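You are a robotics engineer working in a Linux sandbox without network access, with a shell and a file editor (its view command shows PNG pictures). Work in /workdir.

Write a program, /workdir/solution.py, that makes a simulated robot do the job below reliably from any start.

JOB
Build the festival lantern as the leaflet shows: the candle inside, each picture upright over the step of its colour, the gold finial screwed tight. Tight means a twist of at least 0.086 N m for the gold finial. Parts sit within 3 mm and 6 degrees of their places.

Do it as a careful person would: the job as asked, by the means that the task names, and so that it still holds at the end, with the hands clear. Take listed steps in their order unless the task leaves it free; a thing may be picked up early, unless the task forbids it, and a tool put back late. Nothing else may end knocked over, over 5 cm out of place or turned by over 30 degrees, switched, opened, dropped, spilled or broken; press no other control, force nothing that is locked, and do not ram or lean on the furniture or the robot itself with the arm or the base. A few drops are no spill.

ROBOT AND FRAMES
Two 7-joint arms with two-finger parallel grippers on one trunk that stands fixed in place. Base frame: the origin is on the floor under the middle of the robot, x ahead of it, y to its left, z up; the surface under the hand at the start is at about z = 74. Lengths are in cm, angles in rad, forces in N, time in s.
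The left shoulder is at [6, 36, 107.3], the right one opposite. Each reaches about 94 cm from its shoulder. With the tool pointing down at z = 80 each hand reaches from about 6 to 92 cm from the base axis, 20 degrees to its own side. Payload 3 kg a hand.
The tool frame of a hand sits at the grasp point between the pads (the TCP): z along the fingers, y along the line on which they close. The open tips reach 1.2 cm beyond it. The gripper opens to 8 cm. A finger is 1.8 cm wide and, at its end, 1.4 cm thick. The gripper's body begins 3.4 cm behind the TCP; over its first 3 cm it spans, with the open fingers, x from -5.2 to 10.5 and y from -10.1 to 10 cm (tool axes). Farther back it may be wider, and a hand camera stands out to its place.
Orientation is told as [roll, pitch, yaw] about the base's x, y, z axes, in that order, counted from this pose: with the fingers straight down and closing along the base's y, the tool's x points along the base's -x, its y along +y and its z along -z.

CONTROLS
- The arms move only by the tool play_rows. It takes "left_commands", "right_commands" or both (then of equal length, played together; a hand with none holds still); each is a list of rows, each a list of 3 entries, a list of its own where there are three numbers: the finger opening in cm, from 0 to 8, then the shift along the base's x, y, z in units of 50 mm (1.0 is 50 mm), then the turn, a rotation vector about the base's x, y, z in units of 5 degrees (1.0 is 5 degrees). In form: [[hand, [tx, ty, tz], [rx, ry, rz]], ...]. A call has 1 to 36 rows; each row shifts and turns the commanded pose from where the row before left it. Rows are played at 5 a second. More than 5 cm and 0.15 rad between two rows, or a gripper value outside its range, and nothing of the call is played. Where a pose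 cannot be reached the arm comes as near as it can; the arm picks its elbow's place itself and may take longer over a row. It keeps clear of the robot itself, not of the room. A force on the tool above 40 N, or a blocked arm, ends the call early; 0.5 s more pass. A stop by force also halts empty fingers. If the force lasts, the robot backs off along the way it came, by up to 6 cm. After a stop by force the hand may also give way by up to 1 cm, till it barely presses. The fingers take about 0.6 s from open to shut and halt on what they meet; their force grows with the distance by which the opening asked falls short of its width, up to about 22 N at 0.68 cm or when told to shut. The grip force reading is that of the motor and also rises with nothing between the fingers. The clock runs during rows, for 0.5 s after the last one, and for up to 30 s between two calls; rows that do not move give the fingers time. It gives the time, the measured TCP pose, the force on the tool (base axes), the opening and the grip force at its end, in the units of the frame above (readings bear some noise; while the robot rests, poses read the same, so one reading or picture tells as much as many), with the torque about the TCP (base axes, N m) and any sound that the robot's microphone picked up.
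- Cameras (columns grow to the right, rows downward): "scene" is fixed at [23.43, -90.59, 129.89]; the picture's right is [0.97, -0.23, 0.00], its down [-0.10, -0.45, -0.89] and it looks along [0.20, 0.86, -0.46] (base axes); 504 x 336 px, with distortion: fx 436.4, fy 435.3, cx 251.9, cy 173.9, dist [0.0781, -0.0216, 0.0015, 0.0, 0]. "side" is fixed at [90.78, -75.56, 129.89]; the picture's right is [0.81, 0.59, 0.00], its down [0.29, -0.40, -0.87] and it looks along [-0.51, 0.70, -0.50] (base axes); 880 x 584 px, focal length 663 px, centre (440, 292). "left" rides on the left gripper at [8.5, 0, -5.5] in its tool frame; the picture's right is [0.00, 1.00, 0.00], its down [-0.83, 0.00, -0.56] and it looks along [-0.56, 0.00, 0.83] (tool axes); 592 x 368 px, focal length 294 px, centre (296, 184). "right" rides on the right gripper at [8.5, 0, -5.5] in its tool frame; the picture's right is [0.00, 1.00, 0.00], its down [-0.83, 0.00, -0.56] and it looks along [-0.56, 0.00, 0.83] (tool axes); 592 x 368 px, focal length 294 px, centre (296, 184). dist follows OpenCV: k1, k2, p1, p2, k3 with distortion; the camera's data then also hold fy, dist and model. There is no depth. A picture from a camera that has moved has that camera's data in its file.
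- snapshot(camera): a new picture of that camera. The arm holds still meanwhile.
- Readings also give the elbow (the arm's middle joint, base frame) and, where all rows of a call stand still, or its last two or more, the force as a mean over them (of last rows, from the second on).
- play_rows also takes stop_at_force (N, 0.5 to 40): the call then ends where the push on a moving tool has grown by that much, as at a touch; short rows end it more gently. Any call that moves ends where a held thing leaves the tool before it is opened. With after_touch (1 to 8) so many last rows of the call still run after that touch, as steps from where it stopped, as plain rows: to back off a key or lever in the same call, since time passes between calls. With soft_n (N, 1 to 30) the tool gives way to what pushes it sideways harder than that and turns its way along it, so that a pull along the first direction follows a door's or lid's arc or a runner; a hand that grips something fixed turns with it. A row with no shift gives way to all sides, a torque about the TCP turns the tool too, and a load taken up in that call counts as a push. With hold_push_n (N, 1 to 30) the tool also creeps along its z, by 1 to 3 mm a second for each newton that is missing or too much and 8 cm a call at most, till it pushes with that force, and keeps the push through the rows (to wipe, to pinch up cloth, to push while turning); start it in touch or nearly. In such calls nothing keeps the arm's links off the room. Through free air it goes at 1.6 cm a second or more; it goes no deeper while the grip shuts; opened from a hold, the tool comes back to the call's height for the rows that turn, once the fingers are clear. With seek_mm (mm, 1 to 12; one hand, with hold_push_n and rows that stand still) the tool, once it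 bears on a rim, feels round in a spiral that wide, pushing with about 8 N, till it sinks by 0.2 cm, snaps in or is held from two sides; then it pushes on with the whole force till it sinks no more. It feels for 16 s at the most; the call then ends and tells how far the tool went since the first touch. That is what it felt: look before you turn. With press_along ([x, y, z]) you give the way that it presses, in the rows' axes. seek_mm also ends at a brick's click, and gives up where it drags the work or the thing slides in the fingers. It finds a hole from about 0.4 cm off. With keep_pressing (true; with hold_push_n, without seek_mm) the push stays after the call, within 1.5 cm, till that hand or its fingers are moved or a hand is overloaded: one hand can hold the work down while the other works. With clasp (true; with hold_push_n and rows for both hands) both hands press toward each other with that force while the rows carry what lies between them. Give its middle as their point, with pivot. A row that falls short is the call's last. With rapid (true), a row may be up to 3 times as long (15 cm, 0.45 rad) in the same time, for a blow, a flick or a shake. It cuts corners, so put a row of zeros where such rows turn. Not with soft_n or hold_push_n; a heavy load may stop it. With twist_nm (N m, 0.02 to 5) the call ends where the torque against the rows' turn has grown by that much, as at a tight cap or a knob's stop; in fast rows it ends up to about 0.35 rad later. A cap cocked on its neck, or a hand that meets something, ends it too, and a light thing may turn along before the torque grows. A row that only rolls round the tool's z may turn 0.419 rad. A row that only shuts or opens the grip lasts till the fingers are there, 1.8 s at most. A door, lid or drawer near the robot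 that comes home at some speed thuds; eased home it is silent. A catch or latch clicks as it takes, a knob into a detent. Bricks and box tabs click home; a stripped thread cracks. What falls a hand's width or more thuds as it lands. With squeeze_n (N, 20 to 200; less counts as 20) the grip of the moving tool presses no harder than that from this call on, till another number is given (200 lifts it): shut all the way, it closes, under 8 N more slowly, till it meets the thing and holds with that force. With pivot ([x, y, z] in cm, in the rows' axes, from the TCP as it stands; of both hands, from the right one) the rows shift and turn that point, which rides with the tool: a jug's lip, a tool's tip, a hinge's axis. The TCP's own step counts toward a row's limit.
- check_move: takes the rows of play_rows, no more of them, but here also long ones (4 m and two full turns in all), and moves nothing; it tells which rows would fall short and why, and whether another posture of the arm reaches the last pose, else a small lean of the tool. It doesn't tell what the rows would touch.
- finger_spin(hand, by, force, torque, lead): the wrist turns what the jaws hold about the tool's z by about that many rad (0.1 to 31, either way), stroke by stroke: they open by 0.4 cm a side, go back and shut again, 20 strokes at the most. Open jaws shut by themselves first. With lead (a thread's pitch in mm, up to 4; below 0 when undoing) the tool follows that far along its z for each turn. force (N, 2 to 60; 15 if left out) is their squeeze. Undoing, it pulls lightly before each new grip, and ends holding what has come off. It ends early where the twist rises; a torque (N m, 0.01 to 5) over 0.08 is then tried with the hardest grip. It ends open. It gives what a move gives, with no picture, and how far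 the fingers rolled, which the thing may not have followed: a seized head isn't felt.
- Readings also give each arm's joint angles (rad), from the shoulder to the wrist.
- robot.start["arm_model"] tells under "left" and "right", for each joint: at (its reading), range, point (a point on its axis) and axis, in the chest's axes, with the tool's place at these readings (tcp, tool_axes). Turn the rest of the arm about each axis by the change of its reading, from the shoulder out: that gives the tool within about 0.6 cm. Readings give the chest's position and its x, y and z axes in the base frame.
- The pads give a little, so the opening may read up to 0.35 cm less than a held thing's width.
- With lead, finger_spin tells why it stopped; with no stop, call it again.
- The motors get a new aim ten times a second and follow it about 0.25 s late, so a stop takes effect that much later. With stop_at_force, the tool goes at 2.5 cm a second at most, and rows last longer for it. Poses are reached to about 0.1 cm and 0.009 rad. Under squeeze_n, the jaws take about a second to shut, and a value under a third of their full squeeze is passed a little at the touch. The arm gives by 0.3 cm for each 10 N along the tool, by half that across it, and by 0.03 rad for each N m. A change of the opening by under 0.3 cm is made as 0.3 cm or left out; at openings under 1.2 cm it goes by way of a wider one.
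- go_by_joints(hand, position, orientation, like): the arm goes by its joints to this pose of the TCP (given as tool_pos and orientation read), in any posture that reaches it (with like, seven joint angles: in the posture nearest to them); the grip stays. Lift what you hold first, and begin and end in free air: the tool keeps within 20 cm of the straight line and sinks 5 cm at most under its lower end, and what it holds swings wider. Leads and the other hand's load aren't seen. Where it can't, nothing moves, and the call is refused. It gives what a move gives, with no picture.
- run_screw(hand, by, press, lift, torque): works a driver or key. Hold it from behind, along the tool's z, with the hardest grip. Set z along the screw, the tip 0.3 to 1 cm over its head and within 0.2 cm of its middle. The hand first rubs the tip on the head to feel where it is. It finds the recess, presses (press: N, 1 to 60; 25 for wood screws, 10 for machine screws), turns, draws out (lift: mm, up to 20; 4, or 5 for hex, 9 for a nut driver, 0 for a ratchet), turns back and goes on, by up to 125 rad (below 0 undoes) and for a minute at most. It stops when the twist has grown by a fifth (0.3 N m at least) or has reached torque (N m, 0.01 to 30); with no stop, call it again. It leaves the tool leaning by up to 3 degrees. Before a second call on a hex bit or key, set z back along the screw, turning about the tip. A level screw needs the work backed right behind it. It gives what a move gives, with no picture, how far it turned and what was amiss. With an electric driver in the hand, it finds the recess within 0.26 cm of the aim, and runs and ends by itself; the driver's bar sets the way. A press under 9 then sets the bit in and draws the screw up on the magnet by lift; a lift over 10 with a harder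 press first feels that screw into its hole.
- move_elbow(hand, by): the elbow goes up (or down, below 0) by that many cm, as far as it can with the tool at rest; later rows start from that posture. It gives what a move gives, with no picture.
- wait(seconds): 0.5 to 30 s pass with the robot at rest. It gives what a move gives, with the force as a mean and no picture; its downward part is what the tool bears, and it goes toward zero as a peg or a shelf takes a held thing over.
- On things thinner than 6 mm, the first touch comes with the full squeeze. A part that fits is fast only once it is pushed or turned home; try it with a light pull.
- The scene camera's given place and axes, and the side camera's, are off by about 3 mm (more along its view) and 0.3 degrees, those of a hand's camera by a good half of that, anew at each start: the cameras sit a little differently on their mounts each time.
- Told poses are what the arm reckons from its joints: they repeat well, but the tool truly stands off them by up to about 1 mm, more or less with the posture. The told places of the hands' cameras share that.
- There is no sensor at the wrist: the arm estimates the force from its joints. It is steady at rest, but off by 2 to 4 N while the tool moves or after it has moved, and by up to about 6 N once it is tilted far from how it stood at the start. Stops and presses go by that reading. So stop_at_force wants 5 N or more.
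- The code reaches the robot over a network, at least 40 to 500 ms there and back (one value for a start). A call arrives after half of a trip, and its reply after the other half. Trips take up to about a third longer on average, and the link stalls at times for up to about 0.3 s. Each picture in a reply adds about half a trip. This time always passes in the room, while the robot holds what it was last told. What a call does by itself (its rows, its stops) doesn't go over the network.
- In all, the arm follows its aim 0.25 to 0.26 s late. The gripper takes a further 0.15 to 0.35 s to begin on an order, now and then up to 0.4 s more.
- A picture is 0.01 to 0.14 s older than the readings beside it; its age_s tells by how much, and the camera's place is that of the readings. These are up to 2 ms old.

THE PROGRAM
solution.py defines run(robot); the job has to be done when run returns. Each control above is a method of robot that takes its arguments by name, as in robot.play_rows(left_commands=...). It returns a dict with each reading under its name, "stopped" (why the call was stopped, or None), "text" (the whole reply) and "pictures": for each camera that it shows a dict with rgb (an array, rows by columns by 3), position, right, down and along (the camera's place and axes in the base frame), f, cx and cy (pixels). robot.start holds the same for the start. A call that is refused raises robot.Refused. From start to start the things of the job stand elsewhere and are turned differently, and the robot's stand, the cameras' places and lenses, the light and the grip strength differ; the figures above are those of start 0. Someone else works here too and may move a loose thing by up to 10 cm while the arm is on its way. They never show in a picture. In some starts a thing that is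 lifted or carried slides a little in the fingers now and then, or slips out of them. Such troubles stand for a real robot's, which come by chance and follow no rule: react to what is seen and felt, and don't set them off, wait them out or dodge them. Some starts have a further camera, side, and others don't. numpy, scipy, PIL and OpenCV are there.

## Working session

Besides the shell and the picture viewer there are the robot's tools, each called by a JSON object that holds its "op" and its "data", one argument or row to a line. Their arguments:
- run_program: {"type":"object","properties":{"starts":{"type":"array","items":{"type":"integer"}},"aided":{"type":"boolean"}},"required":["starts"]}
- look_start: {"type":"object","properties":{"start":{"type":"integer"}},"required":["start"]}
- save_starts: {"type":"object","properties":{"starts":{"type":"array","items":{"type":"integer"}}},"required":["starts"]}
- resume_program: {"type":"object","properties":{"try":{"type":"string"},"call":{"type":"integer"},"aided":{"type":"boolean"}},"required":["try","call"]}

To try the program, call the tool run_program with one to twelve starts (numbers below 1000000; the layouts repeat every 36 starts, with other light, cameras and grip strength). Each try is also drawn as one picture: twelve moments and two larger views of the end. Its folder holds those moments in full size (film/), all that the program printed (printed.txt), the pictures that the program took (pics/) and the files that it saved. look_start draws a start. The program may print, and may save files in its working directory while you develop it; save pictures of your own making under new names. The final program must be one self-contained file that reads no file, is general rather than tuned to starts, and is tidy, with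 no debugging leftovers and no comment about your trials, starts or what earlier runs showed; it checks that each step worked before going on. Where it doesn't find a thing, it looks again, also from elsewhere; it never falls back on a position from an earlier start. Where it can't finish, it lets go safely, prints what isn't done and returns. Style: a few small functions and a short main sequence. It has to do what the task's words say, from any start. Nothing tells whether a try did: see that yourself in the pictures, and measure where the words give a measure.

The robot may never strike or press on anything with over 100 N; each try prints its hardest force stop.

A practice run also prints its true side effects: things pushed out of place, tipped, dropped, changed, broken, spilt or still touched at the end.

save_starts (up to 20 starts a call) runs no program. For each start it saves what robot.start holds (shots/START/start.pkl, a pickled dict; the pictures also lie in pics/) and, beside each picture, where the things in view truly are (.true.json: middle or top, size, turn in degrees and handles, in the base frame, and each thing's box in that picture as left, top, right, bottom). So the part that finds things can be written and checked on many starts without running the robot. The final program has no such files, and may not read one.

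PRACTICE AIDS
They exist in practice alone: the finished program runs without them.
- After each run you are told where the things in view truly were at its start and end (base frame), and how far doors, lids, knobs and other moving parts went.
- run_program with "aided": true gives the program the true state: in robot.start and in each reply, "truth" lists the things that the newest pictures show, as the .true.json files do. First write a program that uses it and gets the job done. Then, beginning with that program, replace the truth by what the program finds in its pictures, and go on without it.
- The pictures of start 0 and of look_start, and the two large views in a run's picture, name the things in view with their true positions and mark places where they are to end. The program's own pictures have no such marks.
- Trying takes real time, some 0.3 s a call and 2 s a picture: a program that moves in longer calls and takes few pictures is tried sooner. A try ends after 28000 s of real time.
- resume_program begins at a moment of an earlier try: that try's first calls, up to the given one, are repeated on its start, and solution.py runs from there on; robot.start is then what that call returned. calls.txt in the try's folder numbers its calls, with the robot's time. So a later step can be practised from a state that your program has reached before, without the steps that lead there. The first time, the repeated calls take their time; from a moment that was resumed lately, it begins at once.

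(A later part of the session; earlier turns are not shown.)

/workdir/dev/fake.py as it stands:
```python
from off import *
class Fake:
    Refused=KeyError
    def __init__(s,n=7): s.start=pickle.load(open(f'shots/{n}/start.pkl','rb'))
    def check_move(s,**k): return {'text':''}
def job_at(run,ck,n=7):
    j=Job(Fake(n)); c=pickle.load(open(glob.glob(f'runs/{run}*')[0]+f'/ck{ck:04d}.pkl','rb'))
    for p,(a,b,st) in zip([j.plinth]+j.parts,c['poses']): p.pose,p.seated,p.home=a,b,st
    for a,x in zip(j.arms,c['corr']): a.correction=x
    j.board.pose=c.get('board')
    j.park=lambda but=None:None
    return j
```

```bash
cd /workdir && sed -n 1,420p src/4*.py
```

```text
# ---------------------------------------------------------------- the job

TRIES = 12
TWIST = 0.15  # N m, safely over the 0.086 that count as tight
HOVER = 0.6  # how far above its first contact a part is lined up
FIRM = np.array([0.2, 0.2, 0.08, 0.003, 0.003, 0.03])  # spread of a part that stands in the lantern
LEANING = np.array([0.08, 0.08, 0.03, 0.01, 0.01, 0.04])  # spread of a post about its foot
GRIPPED = np.array([0.15, 0.08, 0.3, 0.008, 0.012, 0.008])  # spread of a part in the fingers
PITCHES = (0, -0.13, 0.13, -0.26, 0.26, -0.42, 0.42)  # of the hand against the part's axis
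SCOOP = 0.72  # lean of the hand when its lower finger gets under the rim of a lying panel
BITE = 3.0  # how far the fingertips reach past that rim in the end
LOOKOUTS = (((-17, 19, 0, 0.1), (-9, 19, 0, 0.5)),  # x and y from the plinth, yaw and slant of the left camera
            ((-10, 32, -QUARTER, 0.45), (10, 20, -QUARTER, 0.45)),
            ((-16, 12, 0, 0.4), (3, 30, -1.2, 0.35)))


def backed(tool, distance):
    return tool @ up(-distance)


def at_height(tool, height):
    return up(max(height - tool[2, 3], 0)) @ tool


def apart(a, b):
    """Gives the distance and the angle between two poses."""
    return norm((a - b)[:3, 3]), norm(turn_of(inv(a) @ b))


def line(*corners):
    """Gives points along straight legs, about a finger's width apart."""
    legs = [np.linspace(a, b, 2 + int(norm(np.subtract(b, a)) / 1.5))[1:] for a, b in pairwise(corners)]
    return np.vstack([corners[0], *legs])


def variants(part):
    return [spin(2 * np.pi * k / part.turns) for k in range(part.turns)]


def clear_of_palm(part, grasp):
    return backed(grasp, max(-2.8 - put(inv(grasp), part.shape.corners)[:, 2].min(), 0))


def grasp_of(part, angle, aside=0):
    """Gives the tool's pose in the part's frame, pitched by angle."""
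    height = part.grip + (2.7 if part.thin else 0.7) * abs(np.sin(angle))
    return clear_of_palm(part, pose((aside, 0, height)) @ pitch(angle) @ DOWN)


def ways_to(part, places):
    """Gives the grasps that bring a standing part to one of the places, each with its goals and a cost."""
    goals = [place @ turn for place in places for turn in variants(part)]
    return [(grasp_of(part, angle, aside), goals, 15 * abs(angle) + 3 * abs(aside))
            for aside in ((0, -2.3, 2.3) if part.thin else (0,)) for angle in PITCHES]


def rackings(panel):
    """Gives the stances in which a panel may be let go in a slot, each with a cost for how far from upright it ends."""
    return [(turn @ panel.resting(pitch(k * QUARTER + skew), 0), 20 * tilt_of(pitch(k * QUARTER)) + 15 * abs(skew))
            for turn, k, skew in product(variants(panel), range(4), (0, -0.42, 0.42))]


def ways_to_rack(panel, slots):
    """Gives grasps all round a panel's rim, with the goals at which it stands in a slot, at best upright."""
    ways, inner, stances = [], panel.shape.high - panel.shape.middle - 1.8, rackings(panel)
    for x, z, angle in product(*[(-1, -0.5, 0, 0.5, 1)] * 2, np.arange(16) * np.pi / 8):
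        grasp = clear_of_palm(panel, pose(panel.shape.middle + inner * (x, 0, z)) @ pitch(angle) @ DOWN)
        shallow = (abs(grasp[:3, 3] - panel.shape.middle) - inner)[::2].max()
        if max(abs(x), abs(z)) == 1 and -0.1 < shallow < 0.8:
            ways += [(grasp, [slot @ stance for slot in slots], cost + 12 * shallow)
                     for stance, cost in stances if tilt_of(stance @ grasp @ DOWN) < 0.9]
    return ways


def least_height(lean):
    """Gives how high over the floor the TCP of a leaning hand has to be."""
    return 1.2 * np.cos(lean) + abs(np.sin(lean)) + 0.45


def ways_upright(part, spots):
    """Gives the grasps for a lying part, each with the goals at which it stands or falls upright and a cost."""
    ways, floor = [], part.corners()[:, 2].min()
    for end, waist, lean, side in product(part.ends, part.waists, (0.8, 0.6, 0.4, 0.2, 0), (0, np.pi)):
        angle = tilt_of(part.pose @ end) - lean
        rise = max(floor + least_height(lean) - put(part.pose @ end, (0, 0, waist))[2], 0)
        grasp = pose((-rise, 0, waist)) @ pitch(-angle) @ spin(side) @ DOWN
        tilt = 0 if part.name == 'post' else max(angle - (0.8 if side else 0.43), 0)
        stance = part.resting(pitch(tilt), 0)
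        stance = up(max(least_height(angle - tilt) - (stance @ grasp)[2, 3], 0)) @ stance @ inv(end)
        goals = [spot @ spin(k * np.pi / 6) @ stance for spot in spots for k in range(12)]
        if tilt < 0.75:
            ways.append((end @ grasp, goals, 25 * tilt + 3 * tilt_of(end)))
    return ways


def ways_aside(part, spots):
    """Gives grasps from above, turned any way, that carry a lying part as it lies to one of the spots."""
    ways, floor = [], part.corners()[:, 2].min()
    heading = np.arctan2(part.pose[1, 2], part.pose[0, 2])
    stance = part.resting(pose(turn=turn_of(part.pose)), 0)
    goals = [spot @ spin(k * np.pi / 3) @ stance for spot in spots for k in range(6)]
    heights = (1.3, 3.7, 6.2, 8.7, 11.1) if part.name == 'post' else (0.4 * part.shape.high[2],)
    for height, yaw, angle in product(heights, np.arange(16) * np.pi / 8, (0, 0.35, -0.35, 0.7, -0.7)):
        point = at_height(pose(put(part.pose, (0, 0, height))), floor + least_height(angle))
        grasp = inv(part.pose) @ point @ spin(heading + yaw) @ pitch(angle) @ DOWN
        if part.span(grasp) < 6:
            ways.append((grasp, goals, 35 + 3 * part.span(grasp)))
    return ways


def face_of(panel):
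    """Gives the frame in the middle of a lying panel with z up and y toward its top."""
    return spin(np.pi * (panel.pose[2, 1] > 0)) @ pose(panel.shape.middle) @ roll(QUARTER)


def hinge_of(panel, rim):
    """Gives the frame under a lying panel's rim (0 is its foot) with y across the panel, and how far it is across."""
    length = (panel.shape.high - panel.shape.low)[0 if rim % 2 else 2]
    return face_of(panel) @ spin(rim * QUARTER) @ pose((0, -length / 2, -THICKNESS / 2)), length


def scooping(hinge, length, side, bite, count):
    """Gives the openings and tool poses that take up a lying panel, count of them for each stage.

    The lower finger gets under the rim across from the hinge and raises it, always pushing a little,
    till the panel is as steep as the fingers. These then slide on over it and close in.
    """
    x, y, z = hinge[:3, 1]
    level, slope = pose(hinge[:3, 3]) @ spin(np.arctan2(-x, y)), np.arcsin(z)
    steep = max(QUARTER - SCOOP + 0.1, slope + 0.3)
    stages = [(-1.5, slope, bite, 8), (0.5, slope, bite, 8), (1.5, slope + 0.3, bite, 8),
              (1.8, steep, bite, 4), (1.8, steep, BITE, 3), (1.8, steep, BITE, 1.3)]
    path = []
    for push, rise, reach, gap in np.vstack([stages[0], *(np.linspace(a, b, count + 1)[1:] for a, b in pairwise(stages))]):
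        rim = level @ pose((0, -push, 0)) @ roll(rise) @ pose((0, length, 0)) @ roll(-rise)
        path.append((gap, rim @ roll(-SCOOP) @ pose((0, -gap / 2, 1.2 - reach)) @ spin(side) @ DOWN))
    return path


def brinks(board, panel, flat):
    """Gives the shifts that make a panel that lies flat jut over the board's edge, and the way in which it juts."""
    half = board.shape.high
    edges = [((side * half[0], y, 0), (side, 0, 0)) for side, y in product((-1, 1), range(-30, 31, 2))]
    edges += [((x, -half[1], 0), (0, -1, 0)) for x in range(-12, 3, 2)]
    for (point, outward), rim in product(edges, range(4)):
        hinge, length = hinge_of(panel, rim)
        across = (flat @ hinge)[:3, 1]
        if across @ board.pose[:3, :3] @ outward > 0.68:
            yield put(board.pose, point) - put(flat @ hinge, (0, 0.71 * length, 0)), rim, across


def tidy_pose(part):
    """Stands a part that is nearly upright straight, and turns a leaning round one so that a grasp is level."""
    lean, yaw = lean_and_yaw(part.pose)
    if norm(lean) < (0.08 if part.turns == ROUND else 0.025):
        lean = np.zeros(3)
    if part.turns == ROUND and lean.any():
        yaw += wrap(np.arctan2(-lean[0], lean[1]) - yaw, 2 * np.pi / part.turns)
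    part.pose = pose(part.middle(), lean) @ spin(yaw) @ pose(-part.shape.middle)


class Job:
    def __init__(self, robot):
        self.robot = robot
        self.arms = [Arm(robot, 'left'), Arm(robot, 'right')]
        self.board, self.plinth, self.parts = make_kit()
        self.lookouts = cycle(LOOKOUTS)
        self.tried = Counter()  # how often each part was gone for by each arm in each way
        self.tight = False

    def scene(self):
        return [part for part in (self.plinth, *self.parts) if part.pose is not None]

    def built(self):
        return [self.plinth, *(part for part in self.parts if part.seated)]

    def due(self):
        """Gives the parts that the leaflet's next step still needs; those that have failed again and again go last."""
        loose = [part for part in self.parts if not part.seated]
        return sorted((part for part in loose if part.step == loose[0].step), key=lambda part: self.tried[part] // 2)

    def lantern(self):
        return Part('lantern', joined(*self.built()), pose=self.plinth.pose)

    # ------------------------------------------------------------ getting about

    def room(self, *skip):
        return Room(self.board, [part for part in self.scene() if part not in skip], self.arms)

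    def park(self, but=None):
        """Takes the arms out of the way."""
        for arm in self.arms:
            spot = pose((48, 42 * arm.sign - 4, 117)) @ DOWN
            if arm is not but and apart(arm.tool(), spot)[0] > 2:
                self.cross(arm, spot)

    def travel(self, arm, goal):
        self.park(but=arm)
        self.cross(arm, goal)

    def reach(self, arm, goal):
        self.travel(arm, goal)
        if apart(arm.tool(), goal)[0] > 1:
            raise Setback(f'the {arm.side} arm falls short of its aim')

    def route(self, arm, goal):
        """Gives the ends of the lowest safe way across to above the goal."""
        start, boxes = arm.tool(), hand_boxes(8)
        if self.board.pose is None:
            return start, goal
        if arm.load:
            held = put(arm.hold, arm.load.shape.corners)
            boxes = np.vstack([boxes, [[held.min(0), held.max(0)]]])
        room = self.room(arm.load)
        for height in [*np.arange(goal[2, 3], 116, 1.5), 116]:
            leg = at_height(start, height), at_height(goal, height)
            if all(room.headroom(arm, tool, boxes) > 1.8 for tool in arm.waypoints(leg, 2, 0.2)):
                break
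        return leg

    def cross(self, arm, goal):
        """Goes up, across, and gently down to the goal."""
        arrived = arm.move(*self.route(arm, goal), step=3 if arm.load else 4)
        arm.straighten()
        if not arrived or (apart(arm.tool(), goal)[0] > 0.4 and not arm.move(goal, step=1.5)):
            raise Setback(f'the {arm.side} arm was stopped on its way')

    # ------------------------------------------------------------ finding things

    def survey(self):
        """Looks over the table, each time from other spots, and finds the lantern and the loose parts."""
        views = []
        centre = (55, 0) if self.plinth.pose is None else self.plinth.pose[:2, 3]
        for arm, (x, y, yaw, slant) in product(self.arms, next(self.lookouts)):
            spot = np.clip(centre[0] + x, 34, 72), np.clip(centre[1] + y * arm.sign, -44, 36), 118
            arm.opening = 8
            self.travel(arm, camera_at(spot, yaw * arm.sign, slant))
            views.append(arm.look())
        self.find_lantern(views)
        self.find_loose([part for part in self.parts if not part.seated], views)
        fitted = self.built()[1:]
        for part in fitted:
            share, length = outline_match(part, views, self.scene(), (True, 0.4, 4))
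            part.seated = share > 0.3 or length < 30
        self.find_loose([part for part in fitted if not part.seated], views)
        self.pair_posts()

    def find_lantern(self, views):
        if self.board.pose is None and find_board(self.board, views) < 0.3:
            self.board.pose = None
            raise Setback('the board is not to be seen')
        lantern, before = self.lantern(), self.plinth.pose
        score = search(lantern, views, [])
        unmoved = before is not None and max(apart(before, lantern.pose)) < 1
        if score < (0.4 if unmoved else 0.7):
            raise Setback('the lantern is not to be seen')
        self.move_lantern(lantern.pose)

    def move_lantern(self, place):
        for part in self.built()[1:]:
            part.pose = place @ inv(self.plinth.pose) @ part.pose
        self.plinth.pose = place

    def find_loose(self, parts, views):
        for part in sorted(parts, key=lambda part: -part.shape.high[:2].min()):
            before = part.pose
            if search(part, views, self.scene(), hints=self.free_slots(part) if part.thin else ()) < 0.9:
                part.pose = before

    def pair_posts(self):
        """Gives each free corner the standing post that is as far to the left among the others."""
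        posts = [part for part in self.scene() if part.name == 'post' and part.home is None]
        places = sorted((post.pose for post in posts), key=lambda place: place[1, 3])
        for post, place in zip(sorted(posts, key=lambda post: self.seat_of(post)[1, 3]), places):
            post.pose = place

    def free_spots(self, part, keep_free):
        """Gives a few bare spots on the board, well away from tall things and not far from the part."""
        grid = np.mgrid[-14:15:2, -34:35:2, :1].reshape(3, -1).T
        spots, points = put(self.board.pose, grid), self.room(part).points
        points = np.vstack([points[points[:, 2] > BOARD + 0.05], *keep_free])
        gaps = abs(spots[:, None, :2] - points[:, :2]).max(2) - part.shape.high[0]
        room = (gaps - 0.7 * (points[:, 2] - BOARD)).min(1).clip(None, 6)
        costs = 0.08 * norm(spots - part.middle(), axis=1) + (abs(grid) - (10, 30, 0)).clip(0).sum(1) - room
        chosen = []
        for k in np.argsort(costs):
            if len(chosen) < 4 and gaps[k].min() > 0.5 and all(norm(spots[k] - other) > 7 for other in chosen):
                chosen.append(spots[k])
        return [pose(spot) for spot in chosen]

    def free_slots(self, panel):
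        points = np.vstack([put(part.pose, part.shape.wire) for part in self.scene() if part is not panel])
        slots = [self.board.pose @ slot for slot in SLOTS]
        return [slot for slot in slots if not (abs(put(inv(slot), points)[:, :2]) < (4.6, 1)).all(1).any()]

    def look_from_two_sides(self, arm, hover):
        room, views = self.room(), []
        asides = {y: up(2) @ hover @ pose((0, y * arm.sign, 0)) for y in (-7, 7, -4, 4)}
        best = min(asides, key=lambda y: room.effort(arm, [asides[y]], 8) - abs(y))
        for tool in (asides[best], hover):
            self.travel(arm, tool)
            views.append(arm.look())
        return views

    def look_for(self, arm, part, hover):
        """Measures a loose part from beside and from where the hand hovers, and gives the views."""
        before, views = part.pose, self.look_from_two_sides(arm, hover)
        if search(part, views, self.scene(), part.middle()) < 0.9:
            part.pose = None
            raise Setback(f'the {part.name} is not where it was')
        tidy_pose(part)
        part.pose = min((part.pose @ turn for turn in variants(part)), key=lambda frame: apart(frame, before)[1])
        return views

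    def locate(self, arm, part, hover):
        """Measures a loose part and tells whether it is as was thought."""
        before = part.pose
        self.look_for(arm, part, hover)
        distance, angle = apart(part.pose, before)
        return distance < 0.8 and angle < (0.1 if part.lies() else 0.3)

    def viewpoint(self, part, place):
        """Gives an arm and its pose for a close look at a part at this place."""
        room, options = self.room(), []
        middle, face = put(place, part.shape.middle), place[:3, 1] * part.thin
        for arm, yaw, slant, distance in product(self.arms, np.arange(12) * np.pi / 6, (0.1, 0.4, 0.7), (21, 27)):
            along = (camera_at(np.zeros(3), yaw, slant) @ MOUNT)[:3, 2]
            tool = camera_at(middle - distance * along, yaw, slant)
            options.append((room.effort(arm, [tool], 8) + distance / 3 - 15 * abs(along @ face), arm, tool))
        return min(options, key=lambda option: option[0])[1:]

    def inspect(self, part):
        """Looks closely at a part that has been astray, to learn how it lies and which end of a panel is its top."""
        arm, tool = self.viewpoint(part, part.pose)
        arm.opening = 8
        views = self.look_for(arm, part, tool)
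        if part.thin:
            fit(self.board, views, self.scene(), (0.3, 0.3, 0.02, 0.001, 0.001, 0.004), OUTLINE[-1:] + DETAIL)
            self.board.pose = levelled(self.board.pose, BOARD)
            find_top(part, views, self.scene())

    def measure_lantern(self, views, part):
        """Makes sure that the lantern is still there, and updates its pose and that of what the part rests on."""
        lantern, built = self.lantern(), self.built()
        rest = [other for other in self.scene() if other not in built]
        fit(lantern, views, rest, FIRM)
        share, length = outline_match(lantern, views, rest)
        if share < 0.4 and length > 60:
            raise Setback('the lantern is not where it was')
        if part.covers and any(arm.load for arm in self.arms):
            return
        self.move_lantern(lantern.pose)
        for other in part.rests_on:
            spread = LEANING if other.name == 'post' else FIRM
            if outline_match(other, views, self.scene())[1] > 15:
                fit(other, views, self.scene(), spread, OUTLINE[-2:] + DETAIL, lantern.pose @ other.seat, np.eye(4))
                if outline_match(other, views, self.scene())[0] < 0.35:
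                    raise Setback(f'a {other.name} is out of its place')

    def seat_of(self, part):
        """Gives where the part belongs, going by the tops of what it rests on."""
        seat = self.plinth.pose @ part.seat
        if not part.rests_on:
            return seat
        tops = [pyramid('', (1, other.shape.high[2]))[0][1] for other in part.rests_on]
        meant = np.vstack([put(self.plinth.pose @ other.seat, top) for other, top in zip(part.rests_on, tops)])
        found = np.vstack([put(other.pose, top) for other, top in zip(part.rests_on, tops)])
        a, b = meant - meant.mean(0), found - found.mean(0)
        angle = np.arctan2(np.cross(a, b)[:, 2].sum(), (a * b)[:, :2].sum())
        return pose(found.mean(0)) @ spin(angle) @ pose(-meant.mean(0)) @ seat

    def sits(self, part, views):
        """Tells whether the views show the part in its seat, or somewhere on its thread, and if so updates its pose."""
        before, play = part.pose, part.thread / 2
        part.pose = seat = up(play) @ self.seat_of(part)
        fit(part, views, self.scene(), (0.15, 0.15, 0.15 + play, 0.02, 0.02, 0.05))
        x, y, z = part.middle() - put(seat, part.shape.middle)
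        share, length = outline_match(part, views, self.scene())
        shows = (share > 0.4 or length < 20) and outline_match(part, views, self.scene(), (False, 0, 1))[0] > 0.45
        if shows and norm((x, y, max(abs(z) - play, 0))) < 0.45 and apart(seat, part.pose)[1] < 0.09:
            return True
        part.pose = before
        return False

    def confirm(self, arm, part, hover):
        """Makes sure from two sides that the part is in its seat."""
        views = self.look_from_two_sides(arm, hover)
        self.measure_lantern(views, part)
        part.seated = self.sits(part, views)
        if not part.seated:
            raise Setback(f'the {part.name} does not sit in its place')

    def fell_home(self, part):
        """Tells whether a part that got lost, or that was last seen over its seat, is in it."""
        seat = self.seat_of(part)
        if part.home is not None and (part.pose is None or norm((part.pose - seat)[:2, 3]) < 3):
            arm, tool = self.viewpoint(part, seat)
            with suppress(Setback):
                self.confirm(arm, part, tool)
        return part.seated

    # ------------------------------------------------------------ taking things

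    def plan(self, part, ways):
        """Chooses an arm, a grasp and one of its goals, if any will do, and turns the part's frame to suit the grasp."""
        room, options = self.room(part), []

        def effort(arm, place, grasp, rise):
            tool = place @ grasp
            tools = tool, backed(tool, 4), backed(tool, 8), up(5) @ tool, up(rise) @ tool
            return room.effort(arm, tools, part.span(grasp) + 2)

        for k, (grasp, goals, cost) in sorted(enumerate(ways), key=lambda entry: entry[1][2]):
            if sum(option[0] < cost + 5 for option in options) > 20:
                break
            for arm in self.arms:
                takes = [(take, turn) for turn in variants(part) if (take := effort(arm, part.pose @ turn, grasp, 12)) < np.inf]
                gives = [(effort(arm, goal, grasp, part.depth + 3), goal) for goal in goals if takes]
```

```bash
cd /workdir && sed -n 420,803p src/4*.py
```

```text
                gives = [(effort(arm, goal, grasp, part.depth + 3), goal) for goal in goals if takes]
                options += [(take + give + cost + 2 * self.tried[part, arm, k], arm, k, turn, goal)
                            for (take, turn), (give, goal) in product(takes, gives) if give < np.inf]
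        for _, arm, k, turn, goal in sorted(options, key=lambda option: option[0])[:20]:
            grasp = ways[k][0]
            take, give = part.pose @ turn @ grasp, goal @ grasp
            self.park(but=arm)
            if arm.can_follow(*self.route(arm, backed(take, 7)), take, up(12) @ take, up(part.depth + 3) @ give, give):
                self.tried[part, arm, k] += 1
                part.pose = part.pose @ turn
                return arm, grasp, goal
        return None

    def enclose(self, arm, part, grasp):
        """Goes down round the part, makes sure that it is still there and centres the fingers on it."""
        self.reach(arm, backed(part.pose @ grasp, 6))
        arm.grip(part.span(grasp) + 2)
        tool = arm.tool()
        for attempt in range(4):
            arm.move(part.pose @ grasp, start=tool, step=0.4, stop_at_force=10)
            view = arm.look()
            tool = view.tool
            fit(part, [view], self.scene(), FIRM)
            if outline_match(part, [view], self.scene())[0] < 0.5:
                break
            tidy_pose(part)
            if (abs((inv(tool) @ part.pose @ grasp)[:3, 3]) < (0.2, 0.06 + 0.04 * attempt, 0.2)).all():
                return
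        self.let_go(arm, part, grasp)
        raise Setback(f'the fingers do not get round the {part.name}')

    def pick(self, arm, part, grasp):
        self.enclose(arm, part, grasp)
        self.lift(arm, part, grasp)

    def lift(self, arm, part, grasp):
        """Shuts the fingers, makes sure that they have the part and nothing else, and raises it a little."""
        arm.grip(0)
        arm.pinch, span = arm.read('finger_gap'), part.span(grasp)
        if not max((0.3 if part.lies() else 0.6) * span - 0.1, 0.1) < arm.pinch < 1.1 * span + 0.2:
            self.let_go(arm, part, grasp)
            raise Setback(f'the fingers missed the {part.name}')
        arm.load, arm.source, arm.grasp, arm.hold = part, part.pose, grasp, inv(grasp)
        part.seated, part.home = False, part.pose if part.home is None else part.home
        arm.move(up(2) @ arm.tool(), step=0.7)
        self.measure_hold(arm)

    def let_go(self, arm, part, grasp):
        arm.load = None
        arm.grip(part.span(grasp) + 2)
        arm.move(backed(arm.tool(), 6), step=1.5)

    def measure_hold(self, arm):
        """Takes a picture and finds in it how the part sits in the fingers."""
        view, part = arm.look(), arm.load
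        part.pose = view.tool @ arm.hold
        fit(part, [view], self.scene(), GRIPPED, OUTLINE + CREASES + DETAIL, view.tool @ inv(arm.grasp), arm.grasp)
        arm.hold = inv(view.tool) @ part.pose
        return view

    # ------------------------------------------------------------ putting things

    def line_up(self, arm, turn):
        """Brings the held part right over its seat."""
        part = arm.load
        rise = up(part.depth + HOVER)
        aside = pose((0, -4 if part.thin else 0, 0.4))  # clear of the step of its colour
        self.reach(arm, rise @ self.seat_of(part) @ aside @ turn @ inv(arm.hold))
        view = self.measure_hold(arm)
        for attempt in range(8):
            part.pose = view.tool @ arm.hold
            if attempt < 3:
                self.measure_lantern([view], part)
            goal = rise @ self.seat_of(part) @ turn
            if part.turns == ROUND:
                goal = goal @ spin(lean_and_yaw(inv(goal) @ part.pose)[1])
            shift, angle = (goal - part.pose)[:3, 3], apart(goal, part.pose)[1]
            if abs(shift[:2]).max() < 0.045 + 0.01 * attempt and angle < 0.012 and abs(shift[2]) < 0.2:
                return view.tool, pose(shift) @ view.tool
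            arm.move((goal @ inv(part.pose) if angle > 0.007 else pose(shift)) @ view.tool, start=view.tool, step=0.5)
            view = arm.look()
        raise Setback(f'the {part.name} cannot be lined up')

    def find_grooves(self, arm, start, above):
        """Starts a panel between its posts and sways it, so that a post that rides on its edge drops on."""
        entered = up(-HOVER - 2) @ above
        if arm.move(entered, start=start, step=0.25, stop_at_force=8):
            arm.move(*(entered @ pose((0, y, 0)) for y in (0.3, -0.3, 0)), start=entered, step=0.07, stop_at_force=8)
        return arm.look().tool

    def lower(self, arm, start, end):
        """Goes down to the end pose or till something bears, and gives how much of the way is left."""
        if start[2, 3] - end[2, 3] > 4:
            if not arm.move(up(2) @ end, start=start, step=0.3, stop_at_force=8):
                return arm.tool()[2, 3] - end[2, 3]
            start = arm.look().tool
        arm.move(up(-0.1) @ end, start=start, step=0.15, stop_at_force=8)
        return arm.tool()[2, 3] - end[2, 3]

    def insert(self, arm, turn):
        part = arm.load
        for _ in range(4):
            start, above = self.line_up(arm, turn)
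            if part.thin:
                start = self.find_grooves(arm, start, above)
            end = up(part.slide + part.thread - HOVER - part.depth) @ above
            if self.lower(arm, start, end) < 0.45 and part.snug:
                arm.press()
            if arm.tool()[2, 3] - end[2, 3] < 0.3:
                return
            arm.move(above, step=0.5)
        raise Setback(f'the {part.name} does not go in')

    def check_seated(self, arm, part):
        part.pose = self.seat_of(part)
        part.seated = self.sits(part, [arm.look()])
        if not part.seated:
            self.confirm(arm, part, arm.tool())

    def set_down(self, arm, place):
        """Stands the held part at a place, feeling for the slot if that is in a rack, and lets go."""
        part = arm.load
        self.reach(arm, up(2.5) @ place @ inv(arm.hold))
        self.measure_hold(arm)
        for aside in (0, 0.12, -0.12, 0.24, -0.24, 0):
            end = place @ inv(arm.hold) @ pose((0, aside, 0))
            arm.move(up(1.8) @ end, step=0.5)
            if self.lower(arm, arm.look().tool, end) < 0.5 or not part.racked:
                break
        part.pose = arm.tool() @ arm.hold
        self.let_go(arm, part, arm.grasp)

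    # ------------------------------------------------------------ parts that have gone astray

    def shift(self, part, keep_free=()):
        """Brings a part to where it stands upright, or at least free; tells whether a hand can do that."""
        if part.thin:
            ways = ways_to_rack(part, self.free_slots(part))
        else:
            spots = self.free_spots(part, keep_free)
            ways = (ways_upright if part.lies() else ways_to)(part, spots)
            ways += ways_aside(part, spots) if part.lies() or part.turns == ROUND else []
        if not (plan := self.plan(part, ways)):
            return False
        arm, grasp, goal = plan
        if self.locate(arm, part, backed(part.pose @ grasp, 7)):
            self.pick(arm, part, grasp)
            self.set_down(arm, goal)
            if part.name == 'post' and part.pose[2, 2] < -0.5:
                part.pose = part.pose @ part.ends[1]
        return True

    def movable(self, part):
        return [other for other in self.scene() if other not in (part, *self.built()) and not other.thin]

    def make_room(self, part):
        """Takes the loose thing away that crowds a part most; tells whether there is one that can be taken."""
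        def crowding(other):
            corners = other.corners()
            return (0.7 * (corners[:, 2] - BOARD) - norm(corners[:, :2] - part.middle()[:2], axis=1)).max()

        crowd = sorted(self.movable(part), key=crowding, reverse=True)
        return any(self.shift(other, [part.middle() + (0, 0, 10)]) for other in crowd if crowding(other) > -6)

    def best_scoop(self, panel, place, room, rims=range(4)):
        """Gives the cost, arm, hinge rim and side of the easiest way to scoop up a panel that lies at this place."""
        options = [(np.inf, None, None, None)]
        for rim, side, arm in product(rims, (0, np.pi), self.arms):
            hinge, length = hinge_of(panel, rim)
            hinge = place @ hinge
            if abs(hinge[2, 0]) < 0.3 and hinge[2, 1] < 0.8:
                path = scooping(hinge, length, side, 0.3, 1)
                costs = takewhile(np.isfinite, (room.effort(arm, [up(0.5) @ tool], gap) for gap, tool in path))
                if len(costs := list(costs)) == len(path):
                    options.append((max(costs) + 4 * min(rim, 4 - rim) + 3 * self.tried[panel, rim], arm, rim, side))
        return min(options, key=lambda option: option[0])

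    def scoop(self, panel):
        """Takes up a lying panel by a rim that has room under it, and racks it; tells whether there is such a rim."""
        _, arm, rim, side = self.best_scoop(panel, panel.pose, self.room(panel))
        if arm is None:
            return False
        self.tried[panel, rim] += 1
        hinge, length = hinge_of(panel, rim)
        arm.opening, start = scooping(panel.pose @ hinge, length, side, 0, 1)[0]
        self.reach(arm, up(2.5) @ start)
        arm.move(up(-0.7) @ start, start=arm.look().tool, step=0.2, stop_at_force=6)
        tool = arm.look().tool
        bite = (start - tool)[2, 3] / np.cos(SCOOP)
        if not arm.trace(tool, scooping(panel.pose @ hinge, length, side, bite, 8)[1:]):
            arm.move(backed(arm.tool(), 3), step=0.5)
            raise Setback(f'the fingers do not get under the {panel.name}')
        self.lift(arm, panel, hinge @ pose((0, length + 1.2 - BITE, THICKNESS / 2)) @ roll(-QUARTER) @ spin(side) @ DOWN)
        self.rack(arm)
        return True

    def rack(self, arm):
        """Stands the held panel in a slot, as near to upright as the hand can."""
        panel, room, options, arm.source = arm.load, self.room(arm.load), [], None
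        for slot, (stance, cost) in product(self.free_slots(panel), rackings(panel)):
            tool = slot @ stance @ arm.grasp
            options.append((cost + room.effort(arm, [tool, backed(tool, 6), up(5) @ tool], 2.3), slot @ stance, tool))
        for cost, goal, tool in sorted(options, key=lambda option: option[0]):
            if np.isfinite(cost) and arm.can_follow(*self.route(arm, up(2.5) @ tool), tool):
                return self.set_down(arm, goal)
        raise Setback(f'no slot can take the {panel.name}')

    def in_track(self, panel, flat, track):
        """Gives for each thing how deep a flat panel runs into it on a track of shifts."""
        face, half, depths = flat @ face_of(panel), (panel.shape.high - panel.shape.middle)[::2], {}
        for thing in {self.board, *self.scene()} - {panel}:
            points = put(inv(face) @ thing.pose, thing.shape.wire)
            points = points[abs(points[:, 2] - 0.8) < 0.85, :2]
            depth = (half - abs(points - (track @ face[:3, :2])[:, None])).min(2)
            depths[thing] = depth[:, depth[0] < 0].max(initial=0)
        return depths

    def tracks_to_brink(self, panel, flat):
        """Gives the best tracks to where a flat panel can be scooped, each with its cost and what has to stay free."""
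        movable, tracks = self.movable(panel), []
        room = self.room(panel, *movable)
        for shift, rim, across in brinks(self.board, panel, flat):
            if 0.7 < norm(shift) < 32 and np.isfinite(cost := self.best_scoop(panel, pose(shift) @ flat, room, [rim])[0]):
                for bend in shift * ((0.5, 0.5, 0), (0.1, 0.9, 0), (0.9, 0.1, 0)):
                    track, lane = line((0, 0, 0), bend, shift), line((0, 0, 0), bend, shift, shift + 10 * across)
                    jam = sum(min(3 * depth, 10) if thing in movable else 40 * depth
                              for thing, depth in self.in_track(panel, flat, lane).items())
                    tracks.append((cost + len(track) / 2 + jam, track, lane))
        return sorted(tracks, key=lambda entry: entry[0])[:12]

    def clear_lane(self, panel, flat, lane):
        """Takes a loose thing out of the lane that a panel has to slide along; tells whether it did."""
        depths, outline = self.in_track(panel, flat, lane), put(flat, panel.shape.wire)[::3]
        return any(self.shift(other, [outline + shift for shift in lane[::2]])
                   for other in self.movable(panel) if depths[other] > 0.5)

    def drag(self, panel):
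        """Slides a lying panel toward the board's edge, as far as the hand has room; tells whether there is a way."""
        face = levelled(panel.pose @ face_of(panel), BOARD + THICKNESS / 2)
        flat, room, options = face @ inv(face_of(panel)), self.room(panel), []
        tracks = self.tracks_to_brink(panel, flat) if abs(panel.pose[2, 1]) > 0.8 else []
        if tracks and self.clear_lane(panel, flat, tracks[0][2]):
            return True
        holds = [face @ pose((x, y, 1.6)) @ spin(k * np.pi / 6) @ DOWN
                 for x, y, k in product((-2.8, 0, 2.8), (-3.6, 0, 3.6), range(12))]
        for (cost, track, _), arm, (k, hold) in product(tracks, self.arms, enumerate(holds)):
            tools = list(takewhile(room.on_board, (pose(shift) @ hold for shift in track)))
            efforts = list(takewhile(lambda effort: effort < 18, (room.effort(arm, [tool], 0) for tool in tools)))
            if len(efforts) >= min(4, len(track)):
                cost += max(efforts) + norm((hold - face)[:2, 3]) / 2 + 8 * np.sqrt(len(track) - len(efforts))
                options.append((cost + 5 * self.tried[panel, 'drag', k // 12], arm, k, tools[:len(efforts)]))
        if not options:
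            return False
        _, arm, k, tools = min(options, key=lambda option: option[0])
        self.tried[panel, 'drag', k // 12] += 1
        arm.opening = 0
        self.reach(arm, at_height(up(2) @ tools[0], panel.corners()[:, 2].max() + 2))
        arm.drag(*tools)
        panel.pose = tools[-1] @ inv(tools[0]) @ flat
        return True

    def retrieve(self, part):
        """Does one thing that helps with a part that no hand can take straight to its seat."""
        remedies = [self.shift, self.scoop, self.drag, self.make_room] if part.thin else [self.shift, self.make_room]
        if not any(remedy(part) for remedy in remedies):
            raise Setback(f'no hand can take the {part.name}')

    # ------------------------------------------------------------ the steps

    def take_back(self, part):
        """Returns a part to where it came from, as what it rests on has to be fitted anew."""
        plan = self.plan(part, ways_to(part, [part.home]))
        if not plan:
            raise Setback(f'no hand can take the {part.name} out again')
        arm, grasp, goal = plan
        self.locate(arm, part, backed(part.pose @ grasp, 7))
        self.pick(arm, part, grasp)
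        arm.move(up(part.depth) @ arm.tool(), step=0.7)
        self.set_down(arm, goal)

    def approach(self, part):
        """Plans how to fit a part and brings the hand over it; gives the arm, the grasp and the turn in the seat."""
        for _ in range(8):
            if part.home is not None or tilt_of(part.pose) > 0.15:
                self.inspect(part)
            seat = up(part.slide + 0.5) @ self.seat_of(part)
            plan = not part.lies() and self.plan(part, ways_to(part, [seat]))
            if not plan:
                self.retrieve(part)
                continue
            arm, grasp, goal = plan
            if part.covers:
                self.travel(arm, up(part.depth + HOVER) @ goal @ grasp)
                self.measure_lantern([arm.look()], part)
            if self.locate(arm, part, backed(part.pose @ grasp, 7)):
                return arm, grasp, inv(seat) @ goal
        raise Setback(f'the {part.name} cannot be brought to stand free')

    def install(self, part):
        self.tried[part] += 1
        if self.fell_home(part):
            return
        if part.pose is None:
            raise Setback(f'the {part.name} is not to be seen')
        arm, grasp, turn = self.approach(part)
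        self.pick(arm, part, grasp)
        self.insert(arm, turn)
        self.let_go(arm, part, grasp)
        self.check_seated(arm, part)

    def tighten(self, finial):
        """Screws the finial down till the twist rises, and makes sure that it has come home."""
        arm, grasp = min(product(self.arms, (turn @ grasp_of(finial, 0) for turn in variants(finial))),
                         key=lambda option: option[0].strain(finial.pose @ option[1]))
        self.confirm(arm, finial, backed(finial.pose @ grasp, 5))
        tidy_pose(finial)
        self.enclose(arm, finial, up(-0.1) @ grasp)
        stopped = None
        for _ in range(5):
            stopped = stopped or arm.screw(TWIST)
        self.let_go(arm, finial, grasp)
        if 'twist' not in (stopped or ''):
            raise Setback('the finial does not get tight')
        self.confirm(arm, finial, arm.tool())
        if (finial.pose - self.seat_of(finial))[2, 3] > 0.35:
            raise Setback('the finial has not come home')
        self.tight = True

    def free_hands(self):
        """Puts what is held back, or failing that, lowers it till it bears and lets go."""
        for arm in self.arms:
            if arm.load and arm.source is not None:
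                with suppress(Setback):
                    self.set_down(arm, arm.source)
            if part := arm.load:
                self.lower(arm, arm.tool(), up(TABLE - arm.tool()[2, 3]) @ arm.tool())
                part.pose = arm.tool() @ arm.hold
                self.let_go(arm, part, arm.grasp)

    def carry_on(self):
        """Takes stock, and does in the leaflet's order what is still to do."""
        self.free_hands()
        for _ in LOOKOUTS:
            self.survey()
            if all(part.pose is not None for part in self.parts):
                break
        for part in reversed(self.parts):
            if part.seated and not all(other.seated for other in part.rests_on):
                self.take_back(part)
        while due := self.due():
            self.install(due[0])
        self.tighten(self.parts[-1])

    def attempt(self, step):
        """Runs a step and tells whether it went through."""
        try:
            step()
        except (Setback, self.robot.Refused) as setback:
            print(f'Setback: {setback}.')
            return False
        return True

    def get_ready(self):
        for arm in self.arms:
            arm.calibrate()
            arm.move(at_height(arm.tool(), 110))

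    def report(self):
        missing = [f'the {part.name} is not in its place' for part in self.parts if not part.seated]
        if missing or not self.tight:
            print('Not done:', '; '.join([*missing, 'the finial is not screwed tight']) + '.')
        else:
            print('The lantern is built and the finial is tight.')


def run(robot):
    job = Job(robot)
    job.attempt(job.get_ready)
    for _ in range(TRIES):
        if job.attempt(job.carry_on):
            break
    job.attempt(job.free_hands)
    job.attempt(job.park)
    job.report()
```

```bash
cd /workdir && cat dev/dbg.py dev/t_run.py dev/t_b.py dev/plans.py dev/mc.py
```

```text
# ---- development only
import pickle as _pk, time as _tm, functools as _ft
np.set_printoptions(precision=3,suppress=True,linewidth=200)
_N=[0]; _pic=[0]
import builtins as _bi
def print(*a,**k):
    with open('log.txt','a') as f: _bi.print(*a,file=f)
    if not str(a[0]).startswith(('   [','[','===')): _bi.print(*a)
class _Rob:
    def __init__(s,r): s._r=r; s.start=r.start; s.Refused=r.Refused
    def __getattr__(s,n):
        f=getattr(s._r,n)
        def g(**k):
            r=f(**k); _N[0]+=1
            if n=='check_move' and 'short' in r['text']: print(f'   [{_N[0]}] check:',r['text'][:150])
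            if r.get('stopped'): print(f'   [{_N[0]}] STOP',r['stopped'][:90],[(r.get(h+'_wrist_force'),r.get(h+'_tool_pos')) for h in('left','right') if h+'_commands' in k],r.get('sound'))
            if n=='go_by_joints': print(f'   [{_N[0]}] swing',k['hand'],r[k['hand']+'_elbow'],'moved',round(norm(np.array(k['position'])-r[k['hand']+'_tool_pos']),2))
            if n=='finger_spin' or 'twist_nm' in k or 'seek_mm' in k: print(f'[{_N[0]}]',n,r.get('stopped'),r.get('fingers rolled'),r.get('strokes'),[r.get(k['hand']+x) for x in('_tool_pos','_wrist_force')] if 'hand' in k else '')
            return r
        return g
def _tw(T): return np.r_[T[:3,3],turn_of(T)]
_fit=fit; _insearch=[0]; _shots={}
def fit(part,views,scene,spread,*a,**k):
    p0=part.pose; _fit(part,views,scene,spread,*a,**k)
    if _insearch[0]: return
    m,n=outline_match(part,views,scene); e=misses(views,[nearest_edges(v,part,scene,DETAIL[-1]) for v in views],part.pose)
    print(f'   [{_N[0]}] fit {part.name}{" (held)" if np.array_equal(spread,GRIPPED) else ""} d={_tw(inv(p0)@part.pose)} out={m:.2f}/{n} det={(abs(e)<.5).mean() if len(e) else 0:.2f}/{len(e)}'+_true(part))
    _keep(part,views,scene,p0)
def _keep(part,views,scene,p0):
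    if part.name in('lantern','board'): return
    _shots.setdefault(_N[0],[]).append(dict(name=part.name,i=([_job.plinth]+_job.parts).index(part),before=p0,after=part.pose,poses=[p.pose for p in [_job.plinth]+_job.parts],views=[v.n for v in views],corr=[inv(v.told)@v.camera for v in views]))
_search=search
def search(part,views,scene,*a,**k):
    _insearch[0]=1; p0=part.pose; s=_search(part,views,scene,*a,**k); _insearch[0]=0
    print(f'   [{_N[0]}] search {part.name} {s:.2f} at {part.middle()} tilt {np.degrees(tilt_of(part.pose)):.1f} yaw {np.degrees(lean_and_yaw(part.pose)[1]):.1f}'+_true(part)); _keep(part,views,scene,p0); return s
_truth=[None]
def _true(part):
    th=_truth[0]
    if not th: return ''
    if isinstance(th,dict): th=th.get('things',[])
    key={'top frame':'frame'}.get(part.name,part.name).replace(' panel',' picture')
    c=[t for t in th if key in t['name'] and 'centre' in t]
    if not c: return ''
    t=min(c,key=lambda t:norm(np.array(t['centre'])-part.middle()))
    return f" | err {(part.middle()-t['centre']).round(2)} yaw {np.degrees(wrap(lean_and_yaw(part.pose)[1]-np.radians(t['yaw']),QUARTER)):.1f} tilt {np.degrees(tilt_of(part.pose)):.1f}/{t['tilt']}"
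_look=Arm.look; _views={}
def _look2(s):
    r=s.robot.snapshot(camera=s.side); p=r['pictures'][s.side]; v=View(p,float(s.read('finger_gap')),s.correction); v.n=_N[0]; p=dict(p,truth=r.get('truth')); _truth[0]=r.get('truth')
    _pk.dump((p,float(s.read('finger_gap'))),open(f'v{v.n:04d}.pkl','wb')); return v
Arm.look=_look2
def _log(cls,name,show):
    f=getattr(cls,name,None)
    if f is None: return
    def g(s,*a,**k):
        try: r=f(s,*a,**k)
        except Setback as e: print(f'[{_N[0]}] {name} SETBACK {e}'); raise
        t=show(s,r,*a)
        if t: print(f'[{_N[0]}] {name}',t)
        return r
    setattr(cls,name,g)
def _desc(a,T): c=a.coordinates(T); return f'{c[:3].round(1)} lean {np.degrees(norm(c[3:6])):.0f} yaw {np.degrees(c[6]):.0f} strain {a.strain(T):.1f}'
_log(Job,'plan',lambda s,r,p,g,*a:f'{p.name}: none' if not r else f'{p.name}: {r[0].side} take {_desc(r[0],p.pose@r[1])} give {_desc(r[0],r[2]@r[1])}')
def _elb(a):
    c=np.cross(a.wrist(a.tool())-a.shoulder,(0,0,1)); return (a.read('elbow')-a.shoulder)@c/norm(c)
_cross=Job.cross
def _cross2(s,a,g):
    _cross(s,a,g); d=apart(a.tool(),g)
    if d[0]>0.4 or d[1]>0.03 or abs(_elb(a))>6: print(f'   [{_N[0]}] cross {a.side} short {d[0]:.2f} {d[1]:.2f} elbow {_elb(a):.1f} {a.read("elbow")} at {_desc(a,a.tool())}')
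Job.cross=_cross2
def _posts():
    th=_truth[0] or []
    if isinstance(th,dict): th=th.get('things',[])
    return [t['tilt'] for t in th if 'post' in t['name']]
_log(Job,'find_grooves',lambda s,r,*a:f'posts {_posts()}')
_log(Arm,'calibrate',lambda a,r:f'{_tw(a.correction)}')
_log(Job,'pick',lambda s,r,a,*x:f"gap {a.read('finger_gap')} force {a.read('grip_force')}")
_log(Job,'line_up',lambda s,r,a,t:f"off {_tw(inv(s.seat_of(a.load)@t)@a.load.pose)} f {a.read('wrist_force')}")
_log(Job,'lower',lambda s,r,a,*x:f"left {r:.2f} f {a.read('wrist_force')} posts {_posts()}")
_log(Job,'check_seated',lambda s,r,a,p:f"{p.name} {_tw(inv(s.plinth.pose@p.seat)@p.pose)}")
_log(Job,'confirm',lambda s,r,a,p,h:f'{p.name} {_tw(inv(s.seat_of(p))@p.pose)}')
_log(Job,'fell_home',lambda s,r,p:r and p.name)
_log(Job,'set_down',lambda s,r,a,p:'done')
_log(Job,'inspect',lambda s,r,p:f"{p.name} at {p.middle()} tilt {np.degrees(tilt_of(p.pose)):.0f} slope {np.degrees(np.arccos(abs(p.pose[2,1]))):.0f} board {_tw(s.board.pose)}"+_true(p))
_log(Job,'scoop',lambda s,r,p:r and 'done')
_log(Job,'make_room',lambda s,r,p:f'{r}')
_log(Job,'clear_lane',lambda s,r,p,f,l:r and f'to {l[-1]}')
_log(Job,'retrieve',lambda s,r,p:_ckpt('shifted '+p.name))
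_sc=scooping
def scooping(h,l,s,b,c):
    if c>1: print(f'[{_N[0]}] scooping length {l} slope {h[2,1]:.2f} across {h[:2,1]} bite {b:.2f}')
    return _sc(h,l,s,b,c)
_log(Job,'lift',lambda s,r,a,p,g:f"gap {a.read('finger_gap')}" if p.lies() else '')
_log(Job,'drag',lambda s,r,p:f'{r} to {put(inv(s.board.pose),p.middle())}')
_log(Job,'tighten',lambda s,r,p:f'tight {_tw(inv(s.seat_of(p))@p.pose)}')
_log(Job,'survey',lambda s,r:_ckpt('survey'))
_log(Job,'install',lambda s,r,p:_ckpt(p.name))
def _ckpt(tag):
    _pk.dump(dict(n=_N[0],poses=[(p.pose,p.seated,p.home) for p in [_job.plinth]+_job.parts],board=_job.board.pose,corr=[a.correction for a in _job.arms],op=[a.opening for a in _job.arms]),open(f'ck{_N[0]:04d}.pkl','wb')); print(f'=== checkpoint {_N[0]} {tag}')
    _pk.dump(_shots,open('shots.pkl','wb'))
def _load(job,f):
    c=_pk.load(open(f,'rb')); _N[0]=c['n']; job.board.pose=c.get('board')
    for p,(a,b,st) in zip([job.plinth]+job.parts,c['poses']): p.pose,p.seated,p.home=a,b,st
    for a,x,o in zip(job.arms,c['corr'],c['op']): a.correction,a.opening=x,o
_init=Job.__init__
def _init2(s,robot):
    global _job; _job=s; _init(s,robot)
Job.__init__=_init2
_catch=Exception
def _guard(f):
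    import traceback
    try: f()
    except _catch as e: print('CRASH',repr(e)[:200],[(t.name,t.lineno) for t in traceback.extract_tb(e.__traceback__)][-4:])
    finally: _pk.dump(_shots,open('shots.pkl','wb'))
_run=run
def run(robot):
    _guard(lambda:(_run(_Rob(robot)),print('cpu',round(_tm.process_time()))))
# drops each panel once on its way, and lets the job recover; ends before the frame
def _dropper(job,most=4,seed=0):
    class Done(Exception): pass
    install,insert=job.install,job.insert; dropped=set(p for p in job.parts if p.home is not None and not p.seated); fails=Counter()
    def inst(part):
        if part.covers or (part.thin and part not in dropped and len(dropped)>=most): raise Done
        try: install(part); print(f'=== installed {part.name}') if part.thin else 0
        except Setback: fails[part]+=1; print(f'=== gave up {part.name}') if fails[part]==4 else 0; raise
    def ins(arm,turn):
        part=arm.load
        if part.thin and part not in dropped:
            dropped.add(part); fails[part]-=1; rnd=np.random.default_rng(seed+len(dropped)+int(abs(job.plinth.pose[0,3])*100))
            rows=arm.rows([arm.tool(),*job.route(arm,up(part.depth+HOVER)@job.seat_of(part)@pose((0,-4,.4))@turn@inv(arm.hold))],3)
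            k=min(int(rnd.integers(2,9)),len(rows)-2); arm.load=None
            arm.play(rows[:k-1]+[[1.5,*r[1:]] for r in rows[k-1:k+2]]); arm.grip(0); part.pose=arm.tool()@arm.hold; print(f'=== drop {part.name} call {_N[0]} row {k}',arm.read('tool_pos')); _ckpt('dropped')
            raise Setback('dropped')
        insert(arm,turn)
    def due():
        loose=[p for p in job.parts if not p.seated and fails[p]<4]
        return sorted((p for p in loose if p.step==loose[0].step),key=lambda p:job.tried[p]//2)
    job.install,job.insert,job.due=inst,ins,due
    def go():
        with suppress(Done):
            for _ in range(24):
                if job.attempt(job.carry_on): break
        job.attempt(job.park)
    _guard(go)
def run(robot):
    job=Job(_Rob(robot)); job.get_ready(); _dropper(job)
# plans every step for every saved layout from the true poses
import sys,glob,json,pickle
sys.path.insert(0,'dev'); import lib; from lib import *
class Fake:
    Refused=KeyError
    def __init__(s,n): s.start=pickle.load(open(f'shots/{n}/start.pkl','rb'))
    def check_move(s,**k): return {'text':''}
def job_of(n):
    j=Job(Fake(n)); th={}; j.park=lambda but=None:None; j.route=lambda a,g:(g,g)
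    for f in glob.glob(f'shots/{n}/pics/*.true.json'):
        d=json.load(open(f))
        for t in d['things'] if isinstance(d,dict) else d:
            if 'centre' in t: th[t['name'],tuple(t['centre'])]=t
    th=list(th.values())
    for p in [j.plinth]+j.parts:
        key={'top frame':'frame'}.get(p.name,p.name).replace(' panel',' picture'); t=[t for t in th if key in t['name']]
        if not t: print(n,'no',p.name); continue
        t=t[0]; th.remove(t); p.t=t
        p.pose=pose(t['centre'])@spin(np.radians(t['yaw']))@pose(-p.shape.middle)
    j.board.pose=j.parts[8].pose@inv(SLOTS[0])
    for p in [j.plinth]+j.parts:
        if p.pose is not None and p.t['tilt']>2:  # leans away from the board's nearest edge
            q=put(inv(j.board.pose),p.t['centre']); k=np.argmax(abs(q[:2])-(17,37)); o=np.zeros(3); o[k]=np.sign(q[k])
            p.pose=pose(p.t['centre'],np.cross((0,0,1),o)*np.radians(p.t['tilt']))@spin(np.radians(p.t['yaw']))@pose(-p.shape.middle)
    j.pair_posts(); return j
if __name__=='__main__':
  for n in map(int,sys.argv[1:]):
    j=job_of(n); out=[]
    for p in j.parts:
        if p.pose is not None:
            tidy_pose(p); seat=up(p.slide+.5)@j.seat_of(p); at=p.middle().round(0)[:2]
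            try:
                a,g,goal=j.plan(p,ways_upright(p,j.free_spots(p))+ways_aside(p,j.free_spots(p)) if p.lies() else ways_to(p,[seat]))
                s=max(a.strain(p.pose@g),a.strain(up(12)@p.pose@g),a.strain(goal@g),a.strain(up(p.depth+3)@goal@g)); h=min(j.room(p).headroom(a,T@g,hand_boxes(p.span(g)+2)) for T in (p.pose,goal))
                if s>10 or h<.35: out.append(f'{p.name}@{at}t{p.t["tilt"]} {a.side} s{s:.0f} h{h:.1f}')
            except TypeError: out.append(f'!!{p.name}@{at}t{p.t["tilt"]}')
        p.pose=j.plinth.pose@p.seat; p.seated=True
    print(n,j.board.pose[:2,3].round(0),out,flush=True)
# mc.py part_index n seed: how often can a part that lies somewhere near its way be taken?
from fake import *
import plans
i,N,seed=map(int,sys.argv[1:4]); rnd=np.random.default_rng(seed); bad=0; t0=time.time(); n=0; C=Counter()
while n<N:
    L=int(rnd.choice([k for k in range(36) if k!=34])); j=plans.job_of(L); part=j.parts[i]
    for p in j.parts[:i]: p.pose=j.plinth.pose@p.seat; p.seated=True
    a,b=part.middle(),put(j.plinth.pose@part.seat,(0,0,0)); room=j.room(part)
    for _ in range(200):
        xy=(a+(b-a)*rnd.random()**2*.7)[:2]+rnd.normal(0,5,2); fl=room.floor(np.r_[xy,0])
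        part.pose=pose((*xy,0))@part.resting(spin(rnd.random()*6.28)@roll(part.tilts[-1])@spin(rnd.random()*6.28*(part.turns==ROUND)),fl)
        w=put(part.pose,part.shape.wire); q=put(inv(j.board.pose),part.middle())
        if q[0]>-21 and (w[:,2]-room.floor(w)).min()>-.05 and min(norm(w[::3,None]-room.points[None],axis=2).min(),9)>.35 and all((abs(put(inv(o.pose),w)[:,:2])>o.shape.high[:2]).any(1).all() for o in j.scene() if o is not part): break
    else: continue
    n+=1; seq=[]
    for _ in range(3):
        tidy_pose(part); sp=j.free_spots(part); r=j.plan(part,ways_upright(part,sp)+ways_aside(part,sp))
        if not r: break
        up_=abs(r[2][2,2])>.55; seq.append('up' if up_ else 'aside')
        if up_: break
        part.pose=r[2]
    C[tuple(seq)]+=1
    if seq[-1:]!=['up']: bad+=1; print('none',seq,L,j.board.pose[0,3].round(),q[:2].round(0),part.pose[:3,2].round(1),'plinth',put(inv(j.plinth.pose),part.middle())[:2].round(0),flush=True)
print(part.name,bad,'of',N,round((time.time()-t0)/N,1),'s each',C)
```

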